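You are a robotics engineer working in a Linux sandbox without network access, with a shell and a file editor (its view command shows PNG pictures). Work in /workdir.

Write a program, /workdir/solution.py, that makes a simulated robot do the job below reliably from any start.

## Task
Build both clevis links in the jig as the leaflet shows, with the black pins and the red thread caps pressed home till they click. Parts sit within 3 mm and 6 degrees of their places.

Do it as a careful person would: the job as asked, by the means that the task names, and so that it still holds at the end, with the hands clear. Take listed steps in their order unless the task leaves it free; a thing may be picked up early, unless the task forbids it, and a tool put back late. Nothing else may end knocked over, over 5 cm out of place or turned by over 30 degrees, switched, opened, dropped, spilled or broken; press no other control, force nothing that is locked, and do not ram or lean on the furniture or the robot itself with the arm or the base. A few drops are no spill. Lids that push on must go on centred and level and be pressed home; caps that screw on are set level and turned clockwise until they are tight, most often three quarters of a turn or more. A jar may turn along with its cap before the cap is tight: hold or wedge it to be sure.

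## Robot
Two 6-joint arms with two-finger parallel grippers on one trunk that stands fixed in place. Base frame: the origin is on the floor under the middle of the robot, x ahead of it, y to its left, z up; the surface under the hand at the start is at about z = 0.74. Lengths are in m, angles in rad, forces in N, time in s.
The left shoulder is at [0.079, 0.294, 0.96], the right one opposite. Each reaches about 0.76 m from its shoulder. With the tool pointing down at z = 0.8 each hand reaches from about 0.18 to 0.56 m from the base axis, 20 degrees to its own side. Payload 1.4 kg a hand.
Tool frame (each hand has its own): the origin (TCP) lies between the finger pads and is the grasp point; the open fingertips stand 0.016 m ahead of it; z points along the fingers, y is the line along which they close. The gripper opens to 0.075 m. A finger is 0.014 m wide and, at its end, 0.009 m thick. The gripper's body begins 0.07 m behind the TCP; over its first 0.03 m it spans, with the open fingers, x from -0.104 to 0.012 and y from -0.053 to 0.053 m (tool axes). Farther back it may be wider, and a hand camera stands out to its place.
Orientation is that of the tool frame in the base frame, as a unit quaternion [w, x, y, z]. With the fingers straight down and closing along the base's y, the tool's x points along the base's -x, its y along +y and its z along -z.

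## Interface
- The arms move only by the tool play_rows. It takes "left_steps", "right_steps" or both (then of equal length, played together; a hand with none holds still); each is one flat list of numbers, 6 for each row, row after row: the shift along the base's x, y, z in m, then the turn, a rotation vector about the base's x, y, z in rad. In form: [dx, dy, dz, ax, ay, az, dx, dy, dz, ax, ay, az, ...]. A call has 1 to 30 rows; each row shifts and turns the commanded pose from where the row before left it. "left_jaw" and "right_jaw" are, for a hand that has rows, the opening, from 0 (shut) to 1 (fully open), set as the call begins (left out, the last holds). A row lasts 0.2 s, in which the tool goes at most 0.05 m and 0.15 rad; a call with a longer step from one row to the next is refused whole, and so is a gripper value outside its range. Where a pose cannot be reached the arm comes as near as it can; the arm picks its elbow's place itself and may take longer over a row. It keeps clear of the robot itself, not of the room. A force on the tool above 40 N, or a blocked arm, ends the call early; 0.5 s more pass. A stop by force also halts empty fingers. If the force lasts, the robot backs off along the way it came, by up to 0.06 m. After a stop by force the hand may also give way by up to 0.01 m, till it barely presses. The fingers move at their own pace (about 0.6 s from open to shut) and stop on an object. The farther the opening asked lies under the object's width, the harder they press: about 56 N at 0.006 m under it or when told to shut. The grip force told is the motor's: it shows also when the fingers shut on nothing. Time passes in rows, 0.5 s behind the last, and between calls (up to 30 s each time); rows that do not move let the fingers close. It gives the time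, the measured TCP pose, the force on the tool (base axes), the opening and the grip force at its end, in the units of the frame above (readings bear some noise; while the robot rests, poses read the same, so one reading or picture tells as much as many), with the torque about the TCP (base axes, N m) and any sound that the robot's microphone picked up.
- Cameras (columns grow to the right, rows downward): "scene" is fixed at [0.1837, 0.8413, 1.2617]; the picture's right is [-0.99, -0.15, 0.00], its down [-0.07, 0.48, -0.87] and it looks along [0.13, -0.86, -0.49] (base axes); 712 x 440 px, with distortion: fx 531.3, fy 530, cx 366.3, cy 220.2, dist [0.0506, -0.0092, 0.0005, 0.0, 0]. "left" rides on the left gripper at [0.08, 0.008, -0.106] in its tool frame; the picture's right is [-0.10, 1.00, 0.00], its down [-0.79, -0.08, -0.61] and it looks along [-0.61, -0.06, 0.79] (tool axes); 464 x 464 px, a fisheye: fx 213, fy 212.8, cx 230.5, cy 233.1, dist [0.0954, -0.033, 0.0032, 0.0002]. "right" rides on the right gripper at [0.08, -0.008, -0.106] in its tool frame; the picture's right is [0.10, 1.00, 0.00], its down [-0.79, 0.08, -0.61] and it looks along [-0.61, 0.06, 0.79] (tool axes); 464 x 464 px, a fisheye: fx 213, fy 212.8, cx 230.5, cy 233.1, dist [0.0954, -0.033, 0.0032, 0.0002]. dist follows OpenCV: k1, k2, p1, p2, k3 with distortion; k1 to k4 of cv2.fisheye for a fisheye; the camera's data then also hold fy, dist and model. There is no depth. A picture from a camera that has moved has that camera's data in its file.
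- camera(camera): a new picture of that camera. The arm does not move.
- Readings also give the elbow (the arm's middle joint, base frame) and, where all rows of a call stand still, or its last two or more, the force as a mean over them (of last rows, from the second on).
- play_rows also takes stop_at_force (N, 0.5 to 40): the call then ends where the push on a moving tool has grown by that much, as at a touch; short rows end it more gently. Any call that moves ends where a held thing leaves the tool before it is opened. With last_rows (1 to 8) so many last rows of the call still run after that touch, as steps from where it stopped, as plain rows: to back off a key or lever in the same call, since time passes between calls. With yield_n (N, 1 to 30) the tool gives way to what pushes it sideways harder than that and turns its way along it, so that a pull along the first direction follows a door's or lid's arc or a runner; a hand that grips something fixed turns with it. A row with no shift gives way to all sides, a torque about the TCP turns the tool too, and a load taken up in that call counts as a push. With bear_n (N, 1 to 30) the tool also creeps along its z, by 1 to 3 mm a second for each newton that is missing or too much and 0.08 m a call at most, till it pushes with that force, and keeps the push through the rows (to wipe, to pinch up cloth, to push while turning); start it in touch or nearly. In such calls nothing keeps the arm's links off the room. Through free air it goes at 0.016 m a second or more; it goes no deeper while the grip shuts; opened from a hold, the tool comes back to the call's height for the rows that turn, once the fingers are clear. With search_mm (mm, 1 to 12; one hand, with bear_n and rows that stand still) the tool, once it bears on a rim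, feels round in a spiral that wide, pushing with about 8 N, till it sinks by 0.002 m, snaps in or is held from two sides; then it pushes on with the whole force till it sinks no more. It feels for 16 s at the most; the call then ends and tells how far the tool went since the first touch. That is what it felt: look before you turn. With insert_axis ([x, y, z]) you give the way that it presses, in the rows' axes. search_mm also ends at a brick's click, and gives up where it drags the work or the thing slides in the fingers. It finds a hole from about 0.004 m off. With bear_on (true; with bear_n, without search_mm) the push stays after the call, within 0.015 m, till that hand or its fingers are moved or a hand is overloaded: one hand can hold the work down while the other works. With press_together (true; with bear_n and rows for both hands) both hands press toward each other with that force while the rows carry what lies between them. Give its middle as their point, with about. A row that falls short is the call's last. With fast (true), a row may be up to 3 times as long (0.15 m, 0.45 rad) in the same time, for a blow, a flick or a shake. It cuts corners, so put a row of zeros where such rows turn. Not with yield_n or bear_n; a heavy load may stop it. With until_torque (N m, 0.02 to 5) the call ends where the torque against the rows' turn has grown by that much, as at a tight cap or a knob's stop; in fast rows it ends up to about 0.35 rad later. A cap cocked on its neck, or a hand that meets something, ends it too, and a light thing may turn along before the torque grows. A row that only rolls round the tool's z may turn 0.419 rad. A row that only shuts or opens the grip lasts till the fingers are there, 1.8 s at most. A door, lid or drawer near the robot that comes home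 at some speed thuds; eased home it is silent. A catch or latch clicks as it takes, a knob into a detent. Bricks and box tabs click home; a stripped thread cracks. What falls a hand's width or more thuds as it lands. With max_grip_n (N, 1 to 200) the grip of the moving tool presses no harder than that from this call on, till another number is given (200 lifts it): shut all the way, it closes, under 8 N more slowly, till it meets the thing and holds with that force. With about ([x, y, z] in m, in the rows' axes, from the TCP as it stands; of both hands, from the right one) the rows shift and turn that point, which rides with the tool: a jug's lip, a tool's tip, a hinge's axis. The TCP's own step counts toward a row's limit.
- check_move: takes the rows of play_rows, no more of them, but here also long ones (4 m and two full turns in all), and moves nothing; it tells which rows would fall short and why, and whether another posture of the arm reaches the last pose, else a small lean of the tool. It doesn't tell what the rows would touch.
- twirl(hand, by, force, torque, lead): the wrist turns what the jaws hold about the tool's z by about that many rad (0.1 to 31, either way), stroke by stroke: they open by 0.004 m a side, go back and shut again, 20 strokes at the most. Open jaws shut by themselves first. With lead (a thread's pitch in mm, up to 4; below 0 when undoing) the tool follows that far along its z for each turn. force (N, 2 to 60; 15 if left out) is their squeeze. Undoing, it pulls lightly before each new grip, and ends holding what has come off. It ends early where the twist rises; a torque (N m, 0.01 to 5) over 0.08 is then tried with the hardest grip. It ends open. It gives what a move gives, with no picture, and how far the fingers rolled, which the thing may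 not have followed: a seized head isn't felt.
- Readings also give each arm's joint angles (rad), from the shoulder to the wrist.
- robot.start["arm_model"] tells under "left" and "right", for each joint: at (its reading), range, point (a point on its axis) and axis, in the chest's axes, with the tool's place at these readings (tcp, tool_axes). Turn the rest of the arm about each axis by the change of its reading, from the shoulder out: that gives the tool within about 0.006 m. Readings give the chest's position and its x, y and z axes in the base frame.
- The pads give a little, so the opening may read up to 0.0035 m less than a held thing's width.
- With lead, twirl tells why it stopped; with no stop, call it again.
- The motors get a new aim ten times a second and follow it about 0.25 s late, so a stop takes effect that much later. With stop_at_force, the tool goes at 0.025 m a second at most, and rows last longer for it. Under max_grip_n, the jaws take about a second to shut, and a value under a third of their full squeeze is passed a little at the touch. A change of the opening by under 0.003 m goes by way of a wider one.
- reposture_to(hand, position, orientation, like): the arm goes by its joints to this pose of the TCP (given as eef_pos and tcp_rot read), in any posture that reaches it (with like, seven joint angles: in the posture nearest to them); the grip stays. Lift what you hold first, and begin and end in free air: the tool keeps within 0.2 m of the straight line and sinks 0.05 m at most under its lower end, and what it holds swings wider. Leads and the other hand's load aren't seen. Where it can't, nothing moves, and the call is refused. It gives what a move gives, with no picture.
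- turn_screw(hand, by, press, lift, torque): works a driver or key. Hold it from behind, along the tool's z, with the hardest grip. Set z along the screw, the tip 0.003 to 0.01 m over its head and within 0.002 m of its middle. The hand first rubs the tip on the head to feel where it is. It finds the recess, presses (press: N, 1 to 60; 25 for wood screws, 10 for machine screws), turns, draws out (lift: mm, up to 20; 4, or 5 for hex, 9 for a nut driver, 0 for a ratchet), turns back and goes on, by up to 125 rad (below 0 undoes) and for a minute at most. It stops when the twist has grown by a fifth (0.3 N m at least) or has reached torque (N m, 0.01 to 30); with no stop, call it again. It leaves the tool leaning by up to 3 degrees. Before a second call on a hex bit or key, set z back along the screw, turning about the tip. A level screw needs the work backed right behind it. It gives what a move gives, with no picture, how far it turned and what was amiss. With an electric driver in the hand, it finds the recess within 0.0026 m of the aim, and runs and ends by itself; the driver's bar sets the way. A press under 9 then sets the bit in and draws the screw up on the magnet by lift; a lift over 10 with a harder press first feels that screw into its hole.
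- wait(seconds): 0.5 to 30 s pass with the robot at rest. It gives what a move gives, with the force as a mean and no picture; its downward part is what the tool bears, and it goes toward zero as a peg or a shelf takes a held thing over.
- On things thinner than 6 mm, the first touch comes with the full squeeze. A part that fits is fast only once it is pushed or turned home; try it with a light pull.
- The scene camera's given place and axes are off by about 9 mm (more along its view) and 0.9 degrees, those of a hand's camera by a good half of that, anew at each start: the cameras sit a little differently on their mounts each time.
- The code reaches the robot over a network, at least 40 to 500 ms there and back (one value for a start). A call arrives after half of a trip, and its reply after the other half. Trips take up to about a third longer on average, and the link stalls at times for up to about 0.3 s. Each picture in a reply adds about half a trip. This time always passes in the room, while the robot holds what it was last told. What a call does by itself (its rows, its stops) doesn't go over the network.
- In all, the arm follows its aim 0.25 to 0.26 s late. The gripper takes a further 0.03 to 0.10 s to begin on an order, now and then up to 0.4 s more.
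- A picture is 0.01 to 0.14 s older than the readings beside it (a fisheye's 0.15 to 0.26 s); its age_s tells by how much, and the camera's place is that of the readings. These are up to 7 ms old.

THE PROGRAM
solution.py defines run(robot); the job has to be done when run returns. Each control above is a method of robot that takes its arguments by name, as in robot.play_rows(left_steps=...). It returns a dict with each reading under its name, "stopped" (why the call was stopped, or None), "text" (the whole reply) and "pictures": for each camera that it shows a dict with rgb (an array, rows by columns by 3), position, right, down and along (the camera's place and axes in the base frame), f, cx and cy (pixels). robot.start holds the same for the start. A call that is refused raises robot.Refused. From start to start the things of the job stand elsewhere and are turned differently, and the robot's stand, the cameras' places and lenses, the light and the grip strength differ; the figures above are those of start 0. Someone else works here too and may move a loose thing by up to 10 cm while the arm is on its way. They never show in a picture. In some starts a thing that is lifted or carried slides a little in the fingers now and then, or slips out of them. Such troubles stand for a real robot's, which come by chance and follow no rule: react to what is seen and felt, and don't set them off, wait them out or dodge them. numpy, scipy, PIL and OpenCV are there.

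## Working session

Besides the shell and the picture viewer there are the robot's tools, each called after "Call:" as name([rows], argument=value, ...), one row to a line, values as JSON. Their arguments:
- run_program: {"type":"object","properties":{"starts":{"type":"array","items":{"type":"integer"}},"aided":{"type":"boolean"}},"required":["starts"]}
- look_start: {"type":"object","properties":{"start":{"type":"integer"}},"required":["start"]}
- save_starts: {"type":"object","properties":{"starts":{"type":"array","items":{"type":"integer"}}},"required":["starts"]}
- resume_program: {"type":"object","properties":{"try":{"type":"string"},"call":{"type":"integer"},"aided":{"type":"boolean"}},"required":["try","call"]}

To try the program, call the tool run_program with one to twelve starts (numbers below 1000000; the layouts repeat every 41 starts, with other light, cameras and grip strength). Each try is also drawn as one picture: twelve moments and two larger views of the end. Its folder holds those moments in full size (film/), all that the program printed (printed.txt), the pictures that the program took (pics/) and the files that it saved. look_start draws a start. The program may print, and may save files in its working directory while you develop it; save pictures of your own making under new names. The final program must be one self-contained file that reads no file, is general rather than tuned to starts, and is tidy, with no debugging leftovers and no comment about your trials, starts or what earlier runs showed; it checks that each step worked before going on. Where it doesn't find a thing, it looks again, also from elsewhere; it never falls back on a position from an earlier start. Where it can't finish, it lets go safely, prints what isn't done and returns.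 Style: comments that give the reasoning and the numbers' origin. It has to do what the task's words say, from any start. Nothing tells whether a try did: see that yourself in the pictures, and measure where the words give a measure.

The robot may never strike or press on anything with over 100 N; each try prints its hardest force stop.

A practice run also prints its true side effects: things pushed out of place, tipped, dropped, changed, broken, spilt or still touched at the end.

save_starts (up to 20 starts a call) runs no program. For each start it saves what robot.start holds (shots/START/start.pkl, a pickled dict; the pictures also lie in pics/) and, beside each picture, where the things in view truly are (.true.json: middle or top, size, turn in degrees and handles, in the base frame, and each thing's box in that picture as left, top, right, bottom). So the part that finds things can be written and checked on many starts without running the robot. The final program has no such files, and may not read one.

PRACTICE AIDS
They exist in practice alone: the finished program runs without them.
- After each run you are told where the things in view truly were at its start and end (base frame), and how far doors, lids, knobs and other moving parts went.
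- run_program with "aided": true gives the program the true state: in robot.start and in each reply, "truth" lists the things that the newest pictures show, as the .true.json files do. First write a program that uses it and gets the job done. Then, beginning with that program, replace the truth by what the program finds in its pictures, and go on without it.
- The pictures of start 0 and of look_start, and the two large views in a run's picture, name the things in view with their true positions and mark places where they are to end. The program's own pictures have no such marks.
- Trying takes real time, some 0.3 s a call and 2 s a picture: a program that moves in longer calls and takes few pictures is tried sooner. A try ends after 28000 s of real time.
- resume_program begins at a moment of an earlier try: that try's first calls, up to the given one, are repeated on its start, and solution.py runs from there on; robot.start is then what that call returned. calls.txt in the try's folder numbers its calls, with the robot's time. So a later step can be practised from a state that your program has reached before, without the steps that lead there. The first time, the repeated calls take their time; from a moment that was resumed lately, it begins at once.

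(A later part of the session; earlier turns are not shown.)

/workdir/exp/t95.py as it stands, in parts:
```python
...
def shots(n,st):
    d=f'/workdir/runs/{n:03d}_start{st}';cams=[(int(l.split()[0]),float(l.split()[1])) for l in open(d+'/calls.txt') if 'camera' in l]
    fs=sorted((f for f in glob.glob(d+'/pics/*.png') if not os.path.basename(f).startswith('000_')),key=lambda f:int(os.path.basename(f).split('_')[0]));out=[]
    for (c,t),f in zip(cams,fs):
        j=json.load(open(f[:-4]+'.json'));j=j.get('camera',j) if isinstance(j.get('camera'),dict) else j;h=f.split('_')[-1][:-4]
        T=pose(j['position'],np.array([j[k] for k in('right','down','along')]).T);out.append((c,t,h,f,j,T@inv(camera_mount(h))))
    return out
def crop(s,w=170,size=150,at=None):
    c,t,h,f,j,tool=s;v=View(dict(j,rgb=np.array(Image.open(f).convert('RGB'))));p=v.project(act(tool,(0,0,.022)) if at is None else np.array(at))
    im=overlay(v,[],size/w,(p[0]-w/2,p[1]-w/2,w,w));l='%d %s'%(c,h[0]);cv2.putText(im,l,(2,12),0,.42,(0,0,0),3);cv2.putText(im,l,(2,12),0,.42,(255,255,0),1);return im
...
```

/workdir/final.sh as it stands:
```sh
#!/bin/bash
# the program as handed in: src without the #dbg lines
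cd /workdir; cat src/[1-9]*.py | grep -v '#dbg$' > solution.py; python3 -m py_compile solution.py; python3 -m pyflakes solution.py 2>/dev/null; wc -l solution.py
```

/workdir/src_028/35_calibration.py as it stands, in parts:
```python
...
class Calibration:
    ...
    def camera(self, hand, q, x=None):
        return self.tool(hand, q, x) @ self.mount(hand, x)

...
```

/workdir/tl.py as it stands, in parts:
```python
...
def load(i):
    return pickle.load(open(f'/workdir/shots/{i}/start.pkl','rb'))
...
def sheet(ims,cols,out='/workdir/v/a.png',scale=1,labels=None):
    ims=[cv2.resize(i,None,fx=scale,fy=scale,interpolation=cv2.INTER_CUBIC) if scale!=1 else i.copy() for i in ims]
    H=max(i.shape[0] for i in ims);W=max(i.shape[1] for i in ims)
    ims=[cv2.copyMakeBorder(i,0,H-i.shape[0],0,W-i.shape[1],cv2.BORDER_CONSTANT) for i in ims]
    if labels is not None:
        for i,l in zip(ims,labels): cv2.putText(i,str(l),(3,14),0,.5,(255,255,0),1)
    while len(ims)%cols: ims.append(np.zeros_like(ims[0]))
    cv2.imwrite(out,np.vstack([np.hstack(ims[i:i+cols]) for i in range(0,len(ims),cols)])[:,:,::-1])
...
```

```bash
cd /workdir; cat src/45_arm*; cat src/65_look*
```

```text
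# ---------------------------------------------------------------- moving an arm

FULL_OPENING = 0.075
# A joint only moves once its command leads it by about so much (rad): friction over stiffness.
DEAD_BAND = np.array([4, 7, 8, 8, 5, 4]) * 1e-3
STIFFNESS = np.array([80, 80, 80, 10, 10, 10.0])        # N m per rad, from the forces read under a known lead
# Shaking the joints, ever less, leaves them in the middle of that band and halves the miss to 0.6 mm.
# The wrist is shaken against the shoulder and the elbow, so that the fingertips hardly move.
SHAKE = np.outer(np.r_[np.linspace(2.2, 0.7, 8) * np.tile((1, -1), 4), 0], DEAD_BAND * (1, 1, 1, -1, 1, 1))
NO_LOAD = np.zeros((0, 3))


class Trouble(Exception):
    """A step did not go as it should."""


class Short(Trouble):
    """The robot kept the arm from meeting itself, and so from getting where it was told."""


class Arm:
    """One arm. Poses given to it and told by it are true ones, as far as the calibration knows."""

    def __init__(self, robot, hand, calibration, sounds):
        self.robot, self.hand, self.calibration, self.sounds = robot, hand, calibration, sounds
        self.note(robot.start)
        self.aim = self.read                # the commanded pose, kept in step with the robot's
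        self.droop = np.zeros(6)            # how far the joints come to rest from their command
        self.table_colour = self.seen = None

    def note(self, reply):
        w, x, y, z = reply[self.hand + "_tcp_rot"]
        self.read = pose(reply[self.hand + "_eef_pos"], Rotation.from_quat([x, y, z, w]).as_matrix())
        self.q = inverse(self.hand, self.read)[0]
        self.width = reply[self.hand + "_gripper_width"]

    def listen(self, reply):
        self.sounds += re.findall("snap|click|pop", str(reply.get("heard", "")))

    def pose(self):
        return self.calibration.tool(self.hand, self.q)

    def joints(self, T):
        return self.calibration.joints(self.hand, T)[0]

    def play(self, commands, jaw=None):
        """Send one row for each commanded pose, or more where a step is too long for one."""
        rows, aim, how = [], self.aim, {}
        for T in commands:
            step = step_between(aim, T)
            count = int(max(np.linalg.norm(step[:3]) / 0.049, np.linalg.norm(step[3:]) / 0.148)) + 1
            for left in range(count, 0, -1):
                # The robot keeps four decimals of a row, so the aim is tracked with just those.
                rows.append((step_between(aim, T) / left).round(4))
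                aim = stepped(aim, rows[-1])
        if jaw is not None:
            how[self.hand + "_jaw"] = float(np.clip(jaw / FULL_OPENING, 0, 1))
        for i in range(0, len(rows), 30):
            try:
                reply = self.robot.play_rows(**{self.hand + "_steps": np.ravel(rows[i:i + 30]).tolist()}, **how)
            except self.robot.Refused as refusal:
                raise Trouble(f"a move was refused: {refusal}") from refusal
            self.note(reply)
            self.listen(reply)
            if reply["stopped"]:
                self.aim = self.read
                raise Trouble(f"the {self.hand} arm was stopped: {reply['stopped']}")
            if "out of reach" in reply["text"]:
                # The robot went on from as near as it got. A few millimetres are made up by the moves that follow.
                self.aim = self.command(self.q)
                if i + 30 < len(rows) or np.linalg.norm(self.aim[:3, 3] - aim[:3, 3]) > 0.015:
                    raise Short(f"the {self.hand} arm fell short of a pose")
                return
        self.aim = aim

    def command(self, q):
        return forward(self.hand, np.clip(q + self.droop, JOINT_LOW + 0.005, JOINT_HIGH - 0.005))

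    def follow(self, path, jaw=None, learn=0.25, shake=False):
        """Go through these joint readings, leading each joint by its friction. The share `learn` of what
        is missed at the end counts as droop from then on; it has to be 0 if something is touched."""
        path = np.vstack([self.q, path])
        lead, commands = np.zeros(6), []
        for a, b in zip(path, path[1:]):
            lead = np.clip(0.6 * DEAD_BAND * (b - a) / 0.003 + lead, -0.6 * DEAD_BAND, 0.6 * DEAD_BAND)
            commands.append(self.command(b + lead))
        commands += [self.command(path[-1] + by) for by in SHAKE if shake]
        # A picture is a quarter of a second old; the still row lets the arm come to rest before one.
        self.play(commands + commands[-1:], jaw)
        self.droop += learn * np.clip(path[-1] - self.q, -0.02, 0.02)

    def straight(self, A, B, step):
        """Joint readings along the straight line from pose A to pose B."""
        move = step_between(A, B)
        count = int(max(np.linalg.norm(move[:3]) / step, np.linalg.norm(move[3:]) / 0.14)) + 1
        return list(self.joints(np.array([stepped(A, move * (i + 1) / count) for i in range(count)])))

    def line(self, *poses, step=0.03, **how):
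        poses = (self.pose(),) + poses
        self.follow([q for A, B in zip(poses, poses[1:]) for q in self.straight(A, B, step)], **how)

    def settle(self, T, tolerance, clearance=0.005):
        """Come to rest at T within these tolerances (mm); tells whether that worked. With little clearance under
        the fingertips the joints are shaken higher up, and the table may be met up to 3 mm sooner than reckoned."""
        droop = self.droop.copy()
        for slack in (1, 1.4, 2, 3):
            if clearance > 0.012:
                self.line(T, step=0.006, learn=0.5, shake=True)
            else:
                self.line(raised(T, 5 * MM), step=0.008, learn=0.5 * (slack == 1), shake=True)
                self.line(T, step=0.0025, learn=0.5)
            miss = step_between(self.pose(), T)[:3] / MM
            say("settle", miss, clearance / MM)  #dbg
            miss[2] += np.clip(-miss[2], 0, np.clip(3 - clearance / MM, 0, 2))
            if np.linalg.norm(miss / tolerance) < slack:
                return True
            if slack > 1 and np.linalg.norm(miss) > 6:
                break
        self.droop = droop      # something holds the fingers back, so what they missed was no droop
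        return False

    def lead(self, q, force, point):
        """How far the commands have to lead the joints for a point on the tool to push with this force."""
        at = act(forward(self.hand, q + 1e-4 * np.eye(7, 6, -1)), [point])[:, 0]
        return (at[1:] - at[0]) @ force * 1e4 / STIFFNESS

    def press(self, T, force, point, rows=4):
        """Head for T and build up a push there. Leading each joint by its own share keeps the soft wrist
        from bending aside, as it would if the tool were only told to go deeper."""
        start, q = self.q, self.joints(T)
        with suppress(Short):       # the commands may lie where the arm could not be; it then pushes less
            self.follow(np.linspace(start, q + self.lead(q, force, point), rows + 1)[1:], learn=0)

    def relax(self):
        self.play([self.command(self.q)] * 2)

    def grip(self, opening):
        self.play([self.aim] * 2, opening)

    def rise(self, height):
        with suppress(Short):       # the slab may be in the way; the next route leads round it
            self.line(raised(self.pose(), height), step=0.011)

    def to_robot(self, q):
        return gap_to_robot(self.hand, self.calibration.tool(self.hand, q), q, self.width)

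    def climb(self, low, high):
        """The poses between a low one and one aloft: none, or a detour round the slab's edge."""
        def least_gap(corners):
            poses = [low, *corners, high]
            path = [q for A, B in zip(poses, poses[1:]) for q in self.straight(A, B, 0.006)]
            return self.to_robot(np.array(path)).min()

        enough = min(self.to_robot(self.joints(np.array([low, high]))).min(), 0) - MM
        detours = [[]] + [[pose((away, 0, up * away)) @ low, pose((away, 0, 0)) @ high]
                          for away in (0.01, 0.02, 0.04, 0.06) for up in (1, 0)]
        return next((corners for corners in detours if least_gap(corners) > enough), [])

    def aloft(self, T, height):
        """T raised to a height; drawn toward the shoulder where it would be out of reach, or away from the slab."""
        ways = unit((shoulder(self.hand) - T[:3, 3]) * (1, 1, 0)), (1, 0, 0)
        shifts = np.multiply.outer(np.arange(12) * 0.01, ways).reshape(-1, 3)
        options = pose(shifts) @ raised(T, max(0, height - T[2, 3]))
        q, slack = self.calibration.joints(self.hand, options)
        return options[np.argmax((slack > 0.02) * (1 + (gap_to_robot(self.hand, options, q, self.width) > 0)))]

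    def swing(self, A, B, pull):
        """Poses from A to B by way of the joints, so that the wrist never winds up. The tool stays
        as high as on the straight line, and is drawn toward the shoulder by pull halfway."""
        t = np.linspace(0, 1, 61)[:, None]
        poses = self.calibration.tool(self.hand, self.joints(A) * (1 - t) + self.joints(B) * t)
        poses[:, 2, 3] = np.maximum(poses[:, 2, 3], np.linspace(A[2, 3], B[2, 3], len(t)))
        poses[:, :2, 3] += pull * np.sin(np.pi * t) * unit(shoulder(self.hand)[:2] - poses[:, :2, 3])
        return poses

    def route(self, T, room, opening, load):
        """Joint readings that lead up, and from there to T over everything on the table, as low as 12 mm
        to spare allow: a load that slips falls less far."""
        here, best = self.pose(), (-np.inf, None)
        for height in (0.80, 0.82, 0.84, 0.87, 0.90, 0.94, 0.98):
            for pull in (0, 0.05, -0.04, 0.1):
                poses = self.swing(self.aloft(here, height), self.aloft(T, height), pull)
                q, slack = self.calibration.joints(self.hand, poses)
                gap = min(room.travel_gap(self.hand, poses, q, opening, load).min(), 12 * MM)
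                if gap > best[0] + MM and (slack[1:] > -0.1).all():
                    best = gap, poses
            if best[0] > 11 * MM:
                break
        poses = best[1]
        if poses is None:
            raise Trouble(f"the {self.hand} arm finds no way")
        steps = np.array([step_between(P, Q) for P, Q in zip(poses, poses[1:])])
        rows = np.r_[0, np.maximum(np.linalg.norm(steps[:, :3], axis=1) / 0.043,
                                   np.linalg.norm(steps[:, 3:], axis=1) / 0.132).cumsum()]
        marks = np.linspace(0, rows[-1], int(rows[-1]) + 2)[1:]
        path = list(np.array([np.interp(marks, rows, joint) for joint in self.joints(poses).T]).T)
        ups = [here, *self.climb(here, poses[0]), poses[0]]
        downs = [T, *self.climb(T, poses[-1]), poses[-1]][::-1]
        # The arm cuts corners, so it is given a row to catch up at each.
        up = []
        if not np.allclose(poses[0], here, atol=2 * MM):
            for A, B in zip(ups, ups[1:]):
                up += self.straight(A, B, 0.03) + [self.joints(B)]
        if not np.allclose(poses[-1], T, atol=2 * MM):
            for A, B in zip(downs, downs[1:]):
                path += path[-1:] + self.straight(A, B, 0.025)
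        return up, path

    def travel(self, T, room, jaw=None, load=NO_LOAD):
        """Go to T. If the robot turns the arm aside on the way, back away from the robot and try once more."""
        for last in (False, True):
            up, onward = self.route(T, room, max(self.width, jaw or 0), load)
            try:
                if up and self.to_robot(self.q) < 0.02:
                    # Rows are steps, so after a rise that falls short the rest would sweep over the table.
                    self.follow(up)
                    up = []
                return self.follow(up + onward, jaw)
            except Short:
                if self.to_robot(self.q) < 0.02:
                    self.line(pose((0.03, 0, 0.004)) @ self.pose(), step=0.01)
                if last:
                    raise

    def look(self):
        reply = self.robot.camera(camera=self.hand)
        self.listen(reply)
        self.seen = view = View(reply["pictures"][self.hand])
        view.hand, view.q, view.width = self.hand, self.q, self.width
        if self.table_colour is not None:
            view.balance(self.table_colour)
        place_view(self.calibration, view)
        return view


# ---------------------------------------------------------------- looking for things with either hand

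SEARCH_POINTS = np.array([(x, y, TABLE) for y in (-0.38, -0.22, -0.07, 0.07, 0.22, 0.38)
                          for x in (0.15, 0.3, 0.46, 0.62)])
# Axes of the tool for looking, and where in them the camera has a free view past the fingers.
LOOKING = np.array([tool_axes(yaw * DEG, tilt * DEG) for yaw in range(-105, 106, 15) for tilt in range(-20, 51, 10)])
SIGHTS = np.array([far * unit((-np.tan(ahead * DEG), aside, 1))
                   for far in (0.175, 0.2, 0.23) for ahead in (-7, 6, 18, 28) for aside in (-0.5, 0, 0.5)])


class Station:
    """Both arms, and what they have seen and heard."""

    def __init__(self, robot):
        self.calibration, self.sounds, self.world = Calibration(), [], None
        self.handled = set()                # the kinds of which one has been in a hand
        self.patience = 160                 # so many more pictures may be spent on searching
        self.arms = {hand: Arm(robot, hand, self.calibration, self.sounds) for hand in HANDS}
        # The hand that starts farther from the middle is the first to make room.
        self.active = max(HANDS, key=lambda hand: abs(self.arms[hand].read[1, 3]))

    def room(self):
        if self.world:
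            return self.world.room()
        # Until the table has been seen, the hands keep high over it and away from its far end and sides.
        walls = np.zeros(MAP_SIZE, np.float32)
        walls[470:] = walls[:, :200] = walls[:, -200:] = 2
        return Room([(Shape().piece(box((100, 700), (-600, 600), (740, 800))), np.eye(4))], walls)

    def park(self):
        self.arms[self.active].travel(own_side(self.active, *PARKING), self.room())

    def use(self, hand):
        """The hands cannot come within 0.2 m of each other, so one waits aside while the other works."""
        if self.active != hand:
            self.park()
        self.active = hand
        return self.arms[hand]

    def best_of(self, T, dislike, opening, room, hands=HANDS):
        """The hand and the index of the best of these ways (rows of tool poses); None if none can be had."""
        if not len(T):
            return None
        costs = {hand: dislike + 0.8 * (hand != self.active) + pose_costs(
            self.calibration, room, hand, T.reshape(-1, 4, 4), opening).reshape(len(T), -1).max(1) for hand in hands}
        hand = min(hands, key=lambda hand: costs[hand].min())
        return (hand, costs[hand].argmin()) if np.isfinite(costs[hand].min()) else None

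    def survey(self, shift):
        views = []
        for hand in sorted(HANDS, key=lambda hand: hand == self.active):
            arm, own = self.use(hand), []
            for *place, opening in SURVEY:
                arm.travel(pose(shift) @ own_side(hand, *place), self.room(), opening)
                own.append(arm.look())
            if arm.table_colour is None:
                arm.table_colour = table_colour(own)
                for view in own:
                    view.balance(arm.table_colour)
            views += own
        return views

    def look_round(self):
        """Find the jig, calibrate the arms on it and note the loose parts."""
        views = []
        for shift in ((0, 0, 0), (0.02, 0, 0.04)):
            views += self.survey(shift)
            self.calibration.forget()
            if calibrate(self.calibration, views):
                self.world = World(self.calibration, views)
                self.world.notice(views)
                self.world.check_holes(views)
                say("found", [part.kind for part in self.world.loose])  #dbg
                return
        raise Trouble("the jig was not found")

    def lookouts(self, point, axes, opening, room):
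        """Tool poses with these axes from which the camera sees a point: the poses, their lines of sight,
        and how little they are liked."""
        R, own = np.repeat(axes, len(SIGHTS), 0), np.tile(SIGHTS, (len(axes), 1))
        sights = (R @ own[..., None])[..., 0]
        T = pose(point - sights - R @ EYE, R)
        tips = fingers(T, opening)[:, :16]
        clear = ((room.gap(room.wide, tips) > 0.015) & (tips[..., 2].min(1) > TABLE + 0.05)
                 & ~SLAB.hides(point, point - sights, 0.014))
        behind = room.gap(room.near, point - sights[:, None] * np.linspace(0.1, 0.5, 12)[:, None]) < 0
        flat = np.maximum(np.arccos(-unit(sights)[:, 2]) / DEG - 35, 0)
        dislike = (3 * behind + 5 * self.world.glaring(point, point - sights) + 0.04 * flat
                   + 10 * np.linalg.norm(own, axis=1) + 4 * np.abs(own[:, 1]))
        return T[clear], unit(sights[clear]), dislike[clear]

    def view_of(self, point, yaw):
        """A picture of a spot from 0.2 m off, about along yaw; None if no hand gets there."""
        room = self.room()
        T, sights, dislike = self.lookouts(point, LOOKING, 0.02, room)
        # The spot is wanted in the open middle of the picture, 25 degrees from straight down.
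        wish, open_middle = rot(2, yaw) @ (0.42, 0, -0.91), T[:, :3, :3] @ (-0.35, 0, 0.94)
        dislike += 3 * np.linalg.norm(sights - wish, axis=1) + 2 * np.linalg.norm(sights - open_middle, axis=1)
        best = self.best_of(T, dislike, 0.02, room)
        if best:
            arm = self.use(best[0])
            arm.travel(T[best[1]], room, 0.02)
            return arm.look()

    def search(self, kind, spots):
        """Look at these (point, yaw) in turn, until one more part of this kind is known."""
        count = len(self.world.parts(kind))
        for point, yaw in spots[:self.patience]:
            self.patience -= 1
            view = self.view_of(np.r_[point[:2], TABLE], yaw)
            if view:
                self.world.notice([view], around(point, 0.15), kind if kind in self.handled else None)
                if kind == "pin":
                    self.world.check_holes([view])
                say("search", kind, np.array(point), view.hand, [part.kind for part in self.world.loose])  #dbg
            if len(self.world.parts(kind)) > count:
                return True
            count = len(self.world.parts(kind))
        return False

    def find_again(self, part, point, start=None):
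        """Forget where a part was thought to lie, and look for it round a point, or on its way there from start."""
        world = self.world
        world.loose = [other for other in world.loose if other is not part]
        known = world.parts(part.kind)
        under_slab = [(np.array([0.15, point[1], TABLE]), 0)] * int(point[0] < 0.28)
        way = [] if start is None else np.linspace(point, start, int(np.linalg.norm(start - point) / 0.17) + 2)[1:]
        spots = [(spot, 0) for spot in (point, *way)] + under_slab + [(point, 1), (point, -1)]
        if not self.search(part.kind, spots):
            world.hints[part.kind].append((9, point))
        for other in world.parts(part.kind):
            if other not in known:
                other.failures = part.failures + 1

    def search_table(self, kind, yaw):
        """Look for a missing part: first at the likely spots, then all over the table."""
        hints = [point for _, point in sorted(self.world.hints[kind], key=lambda hint: -hint[0])[:4]]
        self.world.hints[kind] = []
        if kind == "cap" and self.world.rack is not None:
            hints.append(self.world.rack[:3, 3])
        # The grid is gone through from the side of the best hint, so that the hands change over only once.
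        side = 1 if hints and hints[0][1] > 0 else -1
        return self.search(kind, [(point, yaw) for point in hints + list(SEARCH_POINTS[::-side])])
```

```bash
cd /workdir; cat > solution.py <<'E'
import numpy as np
def run(robot):
    s = robot.start
    print({k: v for k, v in s.items() if k not in ("pictures", "arm_model", "truth", "text")})
    for cam in ("scene", "left", "right"):
        r = robot.camera(camera=cam)
        for t in r.get("truth", []):
            print(cam, {k: v for k, v in t.items() if k not in ("box",)})
        print()
E
```

```text
(no output)
```

Call:
resume_program(try="028_start202", call=564, aided=true)

```text
start 202: the program ran to its end; ended at 1141 s after 3 calls; force stops 0; side effects: none; picture: runs/029_start202/film.png
truly, at the start (base frame, m): blue link bar middle [0.44, 0.105, 0.745], turned 168.0 degrees; bronze bush middle [0.328, -0.211, 0.745], turned 34.0 degrees; steel clevis fork middle [0.18, 0.294, 0.752], turned 101.0 degrees; bronze bush middle [0.326, -0.317, 0.745], turned 170.0 degrees; steel clevis fork middle [0.262, 0.263, 0.752], turned 90.0 degrees; green link bar middle [0.498, 0.281, 0.745], turned -114.0 degrees; bronze bush middle [0.399, 0.18, 0.745], turned -69.0 degrees; steel clevis fork middle [0.359, 0.264, 0.752], turned 102.0 degrees; bronze bush middle [0.431, 0.002, 0.745], turned 144.0 degrees; steel clevis fork middle [0.42, 0.291, 0.752], turned 84.0 degrees; black lock pin middle [0.536, -0.131, 0.761], turned 31.0 degrees; red thread cap middle [0.397, -0.126, 0.754], turned -93.0 degrees; black lock pin middle [0.24, -0.231, 0.761], turned 98.0 degrees; red thread cap middle [0.395, -0.165, 0.754], turned -93.0 degrees; black lock pin middle [0.187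, -0.329, 0.761], turned 168.0 degrees; red thread cap middle [0.393, -0.205, 0.754], turned -93.0 degrees
truly, at the end (base frame, m): blue link bar middle [0.46, 0.103, 0.745], turned 172.0 degrees; bronze bush middle [0.282, -0.014, 0.757], turned -58.0 degrees; steel clevis fork middle [0.18, 0.294, 0.752], turned 101.0 degrees; bronze bush middle [0.285, 0.112, 0.757], turned -100.0 degrees; steel clevis fork middle [0.207, 0.165, 0.764], turned 97.0 degrees; green link bar middle [0.473, 0.032, 0.745], turned 120.0 degrees; bronze bush middle [0.205, 0.098, 0.757], turned 23.0 degrees; steel clevis fork middle [0.359, 0.264, 0.752], turned 102.0 degrees; bronze bush middle [0.205, 0.006, 0.758], turned -108.0 degrees; steel clevis fork middle [0.205, -0.04, 0.764], turned -89.0 degrees; black lock pin middle [0.536, -0.131, 0.761], turned 31.0 degrees; red thread cap middle [0.397, -0.126, 0.754], turned -93.0 degrees; black lock pin middle [0.228, 0.096, 0.761], turned 103.0 degrees; red thread cap middle [0.395, -0.165, 0.754], turned -93.0 degrees; black lock pin middle [0.204, 0.002, 0.779], turned 128.0 degrees; red thread cap middle [0.393, -0.205, 0.754], turned -93.0 degrees
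16, 0.022], 'yaw': -93.0, 'tilt': 89, 'foot_top_z': [0.746, 0.762]}

right {'name': 'blue link bar', 'centre': [0.46, 0.103, 0.745], 'size': [0.146, 0.025, 0.009], 'yaw': 172.0, 'tilt': 0, 'foot_top_z': [0.74, 0.749]}
right {'name': 'bronze bush', 'centre': [0.282, -0.014, 0.757], 'size': [0.02, 0.019, 0.011], 'yaw': -58.0, 'tilt': 0, 'foot_top_z': [0.752, 0.763]}
right {'name': 'steel clevis fork', 'centre': [0.18, 0.294, 0.752], 'size': [0.024, 0.025, 0.07], 'yaw': 101.0, 'tilt': 90, 'foot_top_z': [0.74, 0.764]}
right {'name': 'bronze bush', 'centre': [0.285, 0.112, 0.757], 'size': [0.02, 0.019, 0.011], 'yaw': -100.0, 'tilt': 0, 'foot_top_z': [0.752, 0.763]}
right {'name': 'steel clevis fork', 'centre': [0.207, 0.165, 0.764], 'size': [0.024, 0.025, 0.07], 'yaw': 97.0, 'tilt': 90, 'foot_top_z': [0.752, 0.776]}
right {'name': 'green link bar', 'centre': [0.473, 0.032, 0.745], 'size': [0.122, 0.025, 0.009], 'yaw': 120.0, 'tilt': 0, 'foot_top_z': [0.74, 0.749]}
right {'name': 'bronze bush', 'centre': [0.205, 0.098, 0.757], 'size': [0.02, 0.019, 0.011], 'yaw': 23.0, 'tilt': 49, 'foot_top_z': [0.743, 0.771]}
right {'name': 'steel clevis fork', 'centre': [0.359, 0.264, 0.752], 'size': [0.024, 0.025, 0.07], 'yaw': 102.0, 'tilt': 90, 'foot_top_z': [0.74, 0.764]}
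right {'name': 'bronze bush', 'centre': [0.205, 0.006, 0.758], 'size': [0.02, 0.019, 0.011], 'yaw': -108.0, 'tilt': 38, 'foot_top_z': [0.747, 0.769]}
right {'name': 'steel clevis fork', 'centre': [0.205, -0.04, 0.764], 'size': [0.024, 0.025, 0.07], 'yaw': -89.0, 'tilt': 90, 'foot_top_z': [0.752, 0.776]}
right {'name': 'black lock pin', 'centre': [0.536, -0.131, 0.761], 'size': [0.018, 0.018, 0.043], 'yaw': 31.0, 'tilt': 0, 'foot_top_z': [0.74, 0.783]}
right {'name': 'red thread cap', 'centre': [0.397, -0.126, 0.754], 'size': [0.017, 0.016, 0.022], 'yaw': -93.0, 'tilt': 89, 'foot_top_z': [0.746, 0.762]}
right {'name': 'black lock pin', 'centre': [0.228, 0.096, 0.761], 'size': [0.018, 0.018, 0.043], 'yaw': 103.0, 'tilt': 90, 'foot_top_z': [0.749, 0.773]}
right {'name': 'red thread cap', 'centre': [0.395, -0.165, 0.754], 'size': [0.017, 0.016, 0.022], 'yaw': -93.0, 'tilt': 89, 'foot_top_z': [0.746, 0.762]}
right {'name': 'black lock pin', 'centre': [0.204, 0.002, 0.779], 'size': [0.018, 0.018, 0.043], 'yaw': 128.0, 'tilt': 5, 'foot_top_z': [0.757, 0.802]}
right {'name': 'red thread cap', 'centre': [0.393, -0.205, 0.754], 'size': [0.017, 0.016, 0.022], 'yaw': -93.0, 'tilt': 89, 'foot_top_z': [0.746, 0.762]}
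```

```bash
cd /workdir; ./final.sh; cmp solution.py final_028.txt && echo same; cat exp/t95.py; cat src/30_models*; ls runs/028_start202/film; sed -n 1,60p src/50_scene*
```

```text
2700 solution.py
same
exec(open('/workdir/dev.py').read())
exec('def ypr'+open('/workdir/exp/rec.py').read().split('def ypr')[1].split('REC=')[0])
def shots(n,st):
    d=f'/workdir/runs/{n:03d}_start{st}';cams=[(int(l.split()[0]),float(l.split()[1])) for l in open(d+'/calls.txt') if 'camera' in l]
    fs=sorted((f for f in glob.glob(d+'/pics/*.png') if not os.path.basename(f).startswith('000_')),key=lambda f:int(os.path.basename(f).split('_')[0]));out=[]
    for (c,t),f in zip(cams,fs):
        j=json.load(open(f[:-4]+'.json'));j=j.get('camera',j) if isinstance(j.get('camera'),dict) else j;h=f.split('_')[-1][:-4]
        T=pose(j['position'],np.array([j[k] for k in('right','down','along')]).T);out.append((c,t,h,f,j,T@inv(camera_mount(h))))
    return out
def crop(s,w=170,size=150,at=None):
    c,t,h,f,j,tool=s;v=View(dict(j,rgb=np.array(Image.open(f).convert('RGB'))));p=v.project(act(tool,(0,0,.022)) if at is None else np.array(at))
    im=overlay(v,[],size/w,(p[0]-w/2,p[1]-w/2,w,w));l='%d %s'%(c,h[0]);cv2.putText(im,l,(2,12),0,.42,(0,0,0),3);cv2.putText(im,l,(2,12),0,.42,(255,255,0),1);return im
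if len(sys.argv)>3:
    S=shots(28,int(sys.argv[1]));last=None;line=''
    for s in S:
        if not int(sys.argv[2])<=s[1]<=int(sys.argv[3]): continue
        p=s[5][:3,3]*1000
        if last is None or np.linalg.norm(p-last)>30: line+='\n%d %.0fs %s %d,%d,%d %s'%(s[0],s[1],s[2][0],*p,ypr(s[5]))
        else: line+='.'
        last=p
    print(' | '.join(line.split('\n')))


# ---------------------------------------------------------------- the gripper, the jig and the parts
# All sizes are in mm and were measured from hand camera pictures.

def camera_mount(hand):
    """The camera's place in the tool frame, as the robot's data give it."""
    m = MIRROR[hand]
    axes = np.array([[0, 1, 0], [-0.7918, 0, -0.6108], [-0.6108, 0, 0.7918]]).T
    return pose((0.08, -0.008 * m, -0.106), rot(2, -5.7 * DEG * m) @ axes)


def finger_outlines(opening):
    """The edges of both fingers that the hand's own camera sees against the table."""
    rim = np.array([(5.7, 21.3, -44), (5.5, 15.7, -30), (6.8, 8.2, -15), (5.4, 6.0, -2), (6, 2.7, 15.5),
                    (6, 0.6, 16), (5.5, 0, 16), (-4, 0, 16), (-5.4, 0, 15), (-16.5, 0.2, 5),
                    (-29.4, 0.9, -10), (-42.7, 1.9, -25)]) + (0, opening / MM / 2, 0)
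    shape = Shape()
    for side in (1, -1):
        shape.wire((rim * (1, side, 1))[::side], (0.6, 0, -0.8), -1)
    return shape


def gripper(opening):
    """The fingers and the body as solids, for what they hide from the camera."""
    tip = np.vstack([box((-5, 6), (0, 2.7), (16,)), box((-33, 6.5), (0, 8.4), (-15,))])
    base = np.vstack([box((-33, 6.5), (0, 8.4), (-15,)), box((-60, 6), (0,), (-40,)), box((-60, 6), (24,), (-48,)),
                      box((-70, 12), (-20, 24), (-62,))])
    shape = Shape().piece(box((-104, 12), (-55, 55), (-100, -58)))
    for side in (1, -1):
        for piece in (tip, base):
            shape.piece((piece + (0, opening / MM / 2, 0)) * (1, side, 1))
    return shape


# The slab that carries the arms; from behind its front edge a camera cannot see the table's near end.
SLAB = Shape().piece(box((-200, 162), (-420, 420), (800, 867)))
SLAB_FOOT = np.array([163.7, 0, 859.8])         # on the lower edge of its front
SLAB_RIM = Shape().wire([SLAB_FOOT + (0, 400, 0), SLAB_FOOT - (0, 400, 0)], UP, -1, gap=3)

# The jig's frame lies in the middle of the plate's top, x toward the long nest.
PLATE = np.array([70.2, 138.2, 12.0])
NESTS = {"blue": (40, 60, 16), "green": (-40, 48, 9)}       # x of the nest, y of its holes and of its pegs
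SADDLE = 6.5


def jig_shape():
    shape = Shape().piece(box((-PLATE[0], PLATE[0]), (-PLATE[1], PLATE[1]), (-11.1, 0)), outline=-1, gap=5)
    for x, hole, peg in NESTS.values():
        shape.piece(box((x - 8.9, x + 8.9), (13.5 - hole, hole - 13.5), (0, SADDLE)), top=1, gap=3)
        for end in (1, -1):
            shape.piece(lathe([(3.7, SADDLE), (3.7, 12.7), (1.6, 15.8)], at=(x, end * peg, 0), n=8))
            shape.ring((x, end * hole, 0), 6.1, 0, n=10)
            for side in (1, -1):
                shape.piece(box((x + side * 12.9, x + side * 16.3), (end * (hole - 7.7), end * (hole + 33.7)),
                                (0, 3.9)), top=1, gap=3)
    return shape


JIG = jig_shape()
# All that is not the plate's plain top: the saddles, pegs and rails, and the holes.
FITTINGS = Shape()
FITTINGS.corners = JIG.corners[1:] + [lathe([(7, 0)], at=(x, end * hole, 0), n=10) * MM
                                      for x, hole, _ in NESTS.values() for end in (1, -1)]

# The rack's frame lies on the table under the middle of its row of caps, x toward its tall block.
CRADLES = [pose((0, y * MM, 14 * MM), rot(1, -np.pi / 2)) for y in (-60, -20, 20, 60)]
WARM = (1, 0, -1)


def rack_shape():
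    shape = Shape(WARM).piece(box((-22.4, 74), (-85, 85), (0, 6)), outline=1, gap=5)
    shape.piece(box((38, 74), (-85, 85), (6, 29)), outline=1, gap=5).joined()
    # Each cap lies between two ribs, 3 mm high. Fingers that catch them lift the whole rack, so 1.5 mm are added.
    for cradle, side in product(CRADLES, (1, -1)):
        shape.piece(box((-11, 11), cradle[1, 3] / MM + side * np.array([8.3, 9.5]), (6, 10.5)))
    return shape


RACK = rack_shape()


def bar_shape(nest, channel):
    """x runs along the bar."""
    _, hole, peg = NESTS[nest]
    shape = Shape(channel).piece(box((-hole, hole), (-8.75, 8.75), (-4.3, 4.3)), outline=1, top=0, gap=2.5)
    for end in (1, -1):
        shape.piece(lathe([(12.6, -4.3), (12.6, 4.3)], at=(end * hole, 0, 0)), outline=1, top=0)
        for side in (1, -1):
            shape.ring((end * hole, 0, side * 4.3), 8.3, -1, side=side, n=16)
            shape.ring((end * peg, 0, side * 4.3), 3.9, -1, side=side, n=10)
    return shape.joined()


def fork_shape():
    """The origin lies between the ears' holes, x runs toward the stud and z along the holes."""
    a = np.linspace(90, 270, 11) * DEG
    ear = np.vstack([12.25 * np.c_[np.cos(a), np.sin(a)], [(18.8, -12.25), (18.8, 12.25)]])
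    shape = Shape().piece(box((18.8, 28.55), (-12.25, 12.25), (-11.9, 11.9)), outline=0, top=0)
    for side in (1, -1):
        shape.piece([(x, y, side * z) for x, y in ear for z in (6.8, 11.9)], outline=0, top=0)
        shape.ring((0, 0, side * 11.9), 5.05, 0, side=side, n=14)
    shape.piece(lathe([(8.9, 28.55), (8.9, 34.1), (7.9, 35.1)], axis=0, n=16), outline=0)
    return shape.piece(lathe([(5.75, 35.1), (5.75, 56.35), (4.55, 57.55)], axis=0, n=16), outline=0).joined()


# The round parts have their origin in the middle, and go in along their -z.
ROUND = ("bush", "pin", "cap")
BUSH = (Shape(WARM, plain=True).piece(lathe([(10, 4.1), (10, 5.5)]), outline=1)
        .piece(lathe([(6.4, -4.4), (7.4, -3.4), (7.4, 4.1)]), outline=1)
        .ring((0, 0, 5.5), 5.15, -1, n=16).ring((0, 0, -4.4), 5.15, -1, side=-1, n=16))
PIN = (Shape().piece(lathe([(8.2, 8.2), (8.7, 8.7), (8.7, 19.7), (7.25, 21.15)]), outline=-1)
       .piece(lathe([(3.95, -20.8), (4.9, -18.8), (4.9, 8.2)], n=16), outline=0).ring((0, 0, 21.5), 3.6, 1, n=12))
CAP = (Shape((1, -1, 0)).piece(lathe([(8.23, -10.85), (8.23, 9.45), (6.85, 10.85)]), outline=1)
       .ring((0, 0, -10.85), 5.9, -1, side=-1, n=14))
FORK = fork_shape()
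SHAPES = {"blue": bar_shape("blue", (-1, 0, 1)), "green": bar_shape("green", (-0.7, 1, -0.3)),
          "bush": BUSH, "fork": FORK, "pin": PIN, "cap": CAP}
00_0s.png
01_132s.png
02_285s.png
03_697s.png
04_1204s.png
05_1879s.png
06_2568s.png
07_3509s.png
08_4313s.png
09_5299s.png
10_6185s.png
11_7352s.png


# ---------------------------------------------------------------- the first look round

# Tool poses for the left hand (x, y, z, yaw, tilt) and its opening; the right hand mirrors them.
# Together they show the whole table within reach, and the jig with the wrist in many postures.
SURVEY = [(0.29, 0.32, 0.92, 0, -15, 0.02), (0.46, 0.31, 0.92, 0, 15, 0.075), (0.36, 0.24, 0.90, -85, 0, 0.075),
          (0.36, 0.10, 0.87, -100, 0, 0.02), (0.46, 0.12, 0.92, -20, 20, 0.075), (0.34, 0.04, 0.87, 30, -5, 0.02),
          (0.31, 0.14, 0.90, -10, -15, 0.02)]
PARKING = (0.29, 0.33, 1.08, 5, 25)


def own_side(hand, x, y, z, yaw, tilt):
    side = -MIRROR[hand]
    return pose((x, side * y, z), tool_axes(side * yaw * DEG, tilt * DEG))


def find_seat(hand, views):
    """The camera's true place on the hand, from the fingers' outlines at several openings."""
    mount = camera_mount(hand)
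    # The given place is off by some 5 mm, more along the view, and by half a degree.
    T, cov = inv(mount), spread((5, 5, 9), 0.6, mount[:3, :3], mount[:3, 3])
    for view in views:
        view.T, view.screens = np.eye(4), []
        found = fit(view, finger_outlines(view.width), T, cov, trials=3000)
        if found.match > 0.7:
            T, cov = found.T, found.cov + spread(0.1, 0.05)
    return inv(T), spread(0.3, 0.6, about=T[:3, 3])


def plain_sight(view, things=()):
    """A mask of the pixels that show neither the robot nor one of these things, given as (shape, pose)."""
    hidden = silhouette(view, gripper(view.width), view.tool)
    hidden[np.flatnonzero(hidden[:, 231])[0] + 10:] = 1
    coarse = np.dstack(np.indices(hidden.shape)[::-1])[2::4, 2::4]
    behind = SLAB.hides(view.T[:3, 3], view.T[:3, 3] + view.ray(coarse.reshape(-1, 2)), 3 * MM)
    hidden |= cv2.resize(np.uint8(behind).reshape(coarse.shape[:2]), hidden.shape[::-1])
    hidden = cv2.dilate(hidden, np.ones((5, 5), np.uint8))
    for shape, T in things:
        hidden |= silhouette(view, shape, T)
    frame = view.inside(np.dstack(np.indices(hidden.shape)[::-1]), 10)
    return np.uint8(frame & (cv2.dilate(hidden, np.ones((5, 5), np.uint8)) == 0))


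def top_view(views, images, masks, points):
    """The mean of the images at these points of the room, near cameras counting most; 0 where none sees."""
    total, weights = 0, 1e-3
    for view, image, mask in zip(views, images, masks):
        uv, ray = view.project(points), points - view.T[:3, 3]
        weight = sample(mask, uv, cv2.INTER_NEAREST) * (0.1 / (ray * ray).sum(-1)) ** 4
        total, weights = total + weight * sample(image, uv), weights + weight
    return (total / weights).astype(np.float32)


def rough_jig(views):
    """The jig's pose but for a half turn: where a dark oblong of its size lies on the bright table."""
    cell = 0.004
    xs, ys = np.arange(0.14, 0.70, cell), np.arange(-0.42, 0.46, cell)
    points = grid(xs, ys, TABLE + PLATE[2] * MM)
    dark = top_view(views, [np.clip(4 - view.rgb.mean(-1) / 30, -1, 1) for view in views],
```

View /workdir/runs/028_start202/film.png

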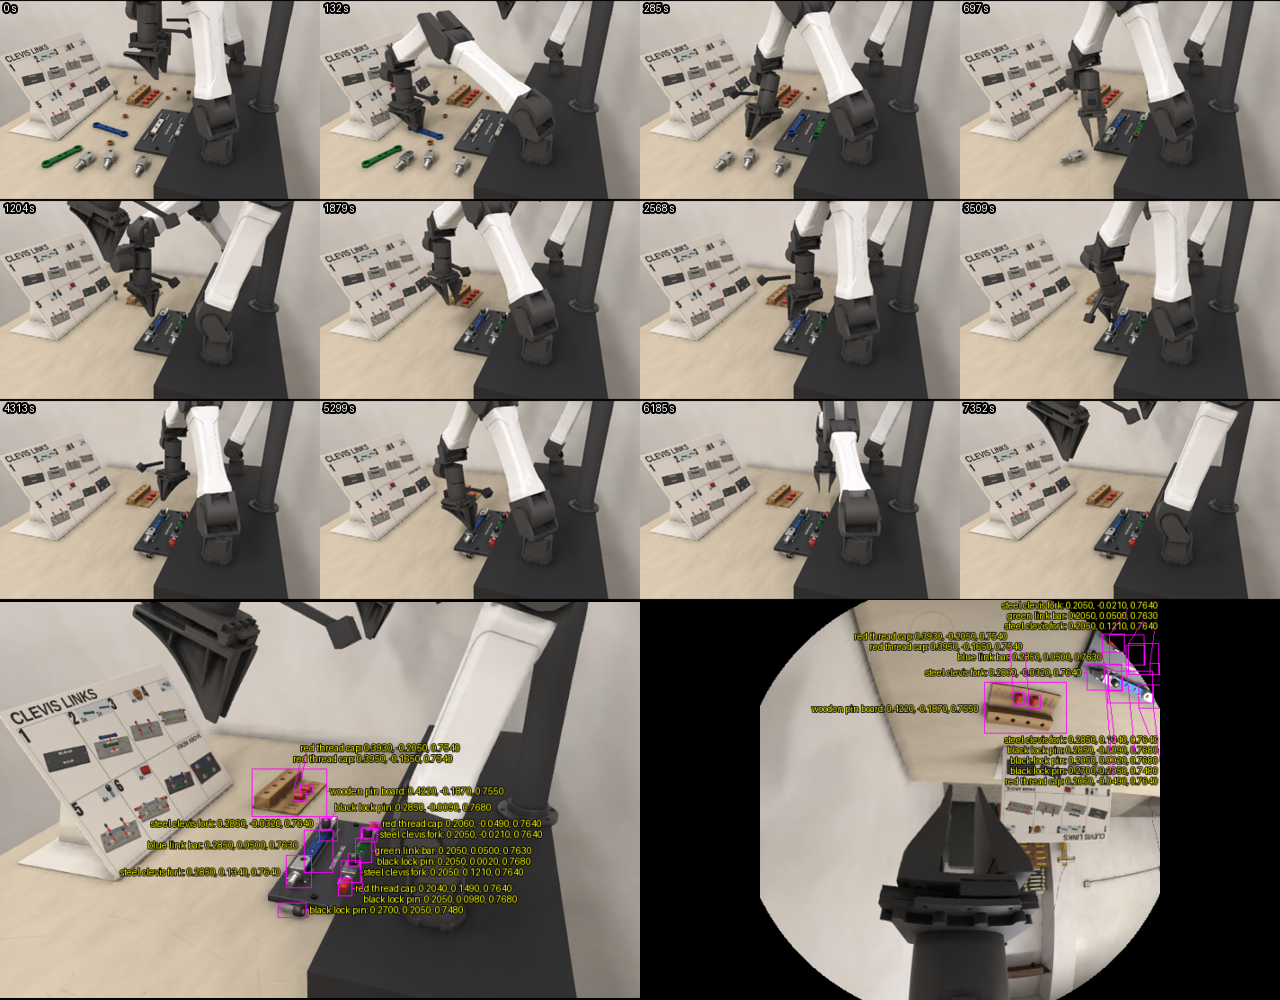

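```bash
cd /workdir; export OMP_NUM_THREADS=1; cat exp/t96.py; python3 exp/t95.py 202 60 520; echo; python3 exp/t95.py 205 60 520; python3 - <<'E'
import glob,json,collections
c=collections.Counter()
for f in glob.glob('/workdir/shots/*/pics/*scene*.true.json')+glob.glob('/workdir/shots/*/*scene*.true.json'):
    j=json.load(open(f)); j=j if isinstance(j,list) else j.get('things',j)
    for t in j:
        if 'bar' in t['name'] or 'fork' in t['name'] or 'bush' in t['name']: c[t['name'],t.get('tilt')]+=1
print(c)
E
```

```text
import sys
a=sys.argv[1:];sys.argv=sys.argv[:1]
exec(open('/workdir/exp/t95.py').read())
S=[s for s in shots(28,int(a[0])) if int(a[1])<=s[0]<=int(a[2])];at=eval(a[3]) if len(a)>3 else None
sheet([crop(s,w=int(a[4]) if len(a)>4 else 130,size=160,at=at) for s in S[::int(a[5]) if len(a)>5 else 1][:48]],8,out='/workdir/v/%s.png'%a[0])
print([(s[0],int(s[1]),*np.round(s[5][:3,3]*1000).astype(int).tolist()) for s in S][:70])
 | 33 84s l 521,146,813 -30/-1/22 | 36 89s l 438,96,791 -11/1/2. | 48 109s l 409,78,824 0/-2/11 | 50 118s l 527,80,818 30/-2/20 | 53 125s l 475,117,789 -12/-1/2. | 61 140s l 280,10,790 -89/0/3..... | 77 180s l 466,398,809 66/-1/10 | 80 185s l 498,274,791 66/-2/10. | 88 203s l 469,26,770 -60/0/13 | 95 217s l 478,42,809 60/-1/9 | 98 224s l 449,97,793 86/-1/-37. | 106 238s l 204,101,798 56/-2/-36..... | 123 269s l 346,42,818 -109/0/-18 | 126 275s l 389,162,793 -110/1/-18. | 134 290s l 203,70,794 -19/-1/-20...... | 155 327s l 301,-76,822 -150/2/-18 | 158 332s l 414,-12,794 -150/2/-19. | 166 348s l 200,18,796 -39/-2/-19...... | 188 386s r 442,-351,810 -19/0/-8 | 191 390s r 327,-316,793 -14/1/2. | 203 415s r 275,99,802 76/0/3...... | 223 447s r 319,-89,815 86/-1/-8 | 226 452s r 323,-206,794 86/-1/2. | 234 467s r 279,22,799 -4/2/0...... |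 255 506s l 485,380,829 85/-22/-1 | 258 510s l 405,316,794 84/-22/-1.

 | 32 74s l 353,-54,814 -98/3/3 | 35 79s l 365,47,790 -98/2/2. | 47 98s l 308,89,822 1/-2/1 | 49 123s l 424,112,870 1/-2/21 | 51 131s l 354,110,824 1/-2/11.. | 57 155s l 267,-54,816 -89/0/2 | 60 160s l 355,20,792 -98/-1/2 | 62 164s l 364,52,824 1/-2/10. | 66 180s l 332,37,810 -125/1/12 | 69 184s l 449,7,794 -126/2/12. | 77 196s l 278,31,792 -125/1/12... | 89 217s l 442,282,806 61/-1/10 | 92 226s l 473,324,787 72/1/-23. | 100 242s l 199,40,790 -67/-2/-22... | 114 266s r 370,-351,814 -38/0/-15 | 117 271s r 270,-266,788 -38/1/-15. | 127 288s r 191,144,796 -8/4/-17....... | 156 330s r 404,-238,818 31/-4/-7 | 159 334s r 303,-300,796 31/-4/3. | 167 347s r 275,82,798 -39/5/1...... | 193 385s r 533,-108,822 -74/5/-8 | 196 389s r 500,15,799 -69/5/1. | 206 406s r 276,160,803 -39/6/1...... | 226 435s r 323,-134,815 -8/1/-16 | 229 441s r 193,-106,789 -8/2/-16. | 241 461s r 194,90,795 -19/4/-17..... | 261 493s l 498,306,818 106/-1/-1 | 264 498s l 502,222,794 100/-21/7. | 273 515s l 204,-45,783 -90/-20/12.
Counter({('bronze bush', 0): 188, ('steel clevis fork', 90): 188, ('blue link bar', 0): 47, ('green link bar', 0): 47})
```

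```bash
cd /workdir; export OMP_NUM_THREADS=1; cat > exp/t97.py <<'E'
import sys
a=sys.argv[1:];sys.argv=sys.argv[:1]
exec(open('/workdir/exp/t95.py').read())
out=[]
for st,at,calls in ((202,(.285,.05,.763),(50,76,203,255)),(205,(.285,.06,.763),(32,88,167,226))):
    S=shots(28,st)
    S=[s for s in S if (calls[0]<=s[0]<=calls[1] or calls[2]<=s[0]<=calls[3])]
    S=[s for s in S if np.linalg.norm(s[5][:2,3]-at[:2])<.12]
    print(st,[s[0] for s in S])
    if len(S)>20: S=[S[int(i)] for i in np.linspace(0,len(S)-1,20)]
    S+= [S[-1]]*(20-len(S))
    out+=[crop(s,w=260,size=300,at=at) for s in S]
sheet(out[:20],5,out='/workdir/v/a.png');sheet(out[20:],5,out='/workdir/v/b.png')
E
python3 exp/t97.py
```

```text
202 [61, 63, 65, 67, 69, 75, 203, 206, 209, 211, 213, 215, 221, 234, 237, 240, 242, 244, 246, 252]
205 [35, 41, 47, 51, 53, 55, 57, 60, 62, 64, 66, 77, 79, 81, 87, 167, 170, 178, 181, 183, 185, 191, 206, 209, 212, 216, 218, 224]
```

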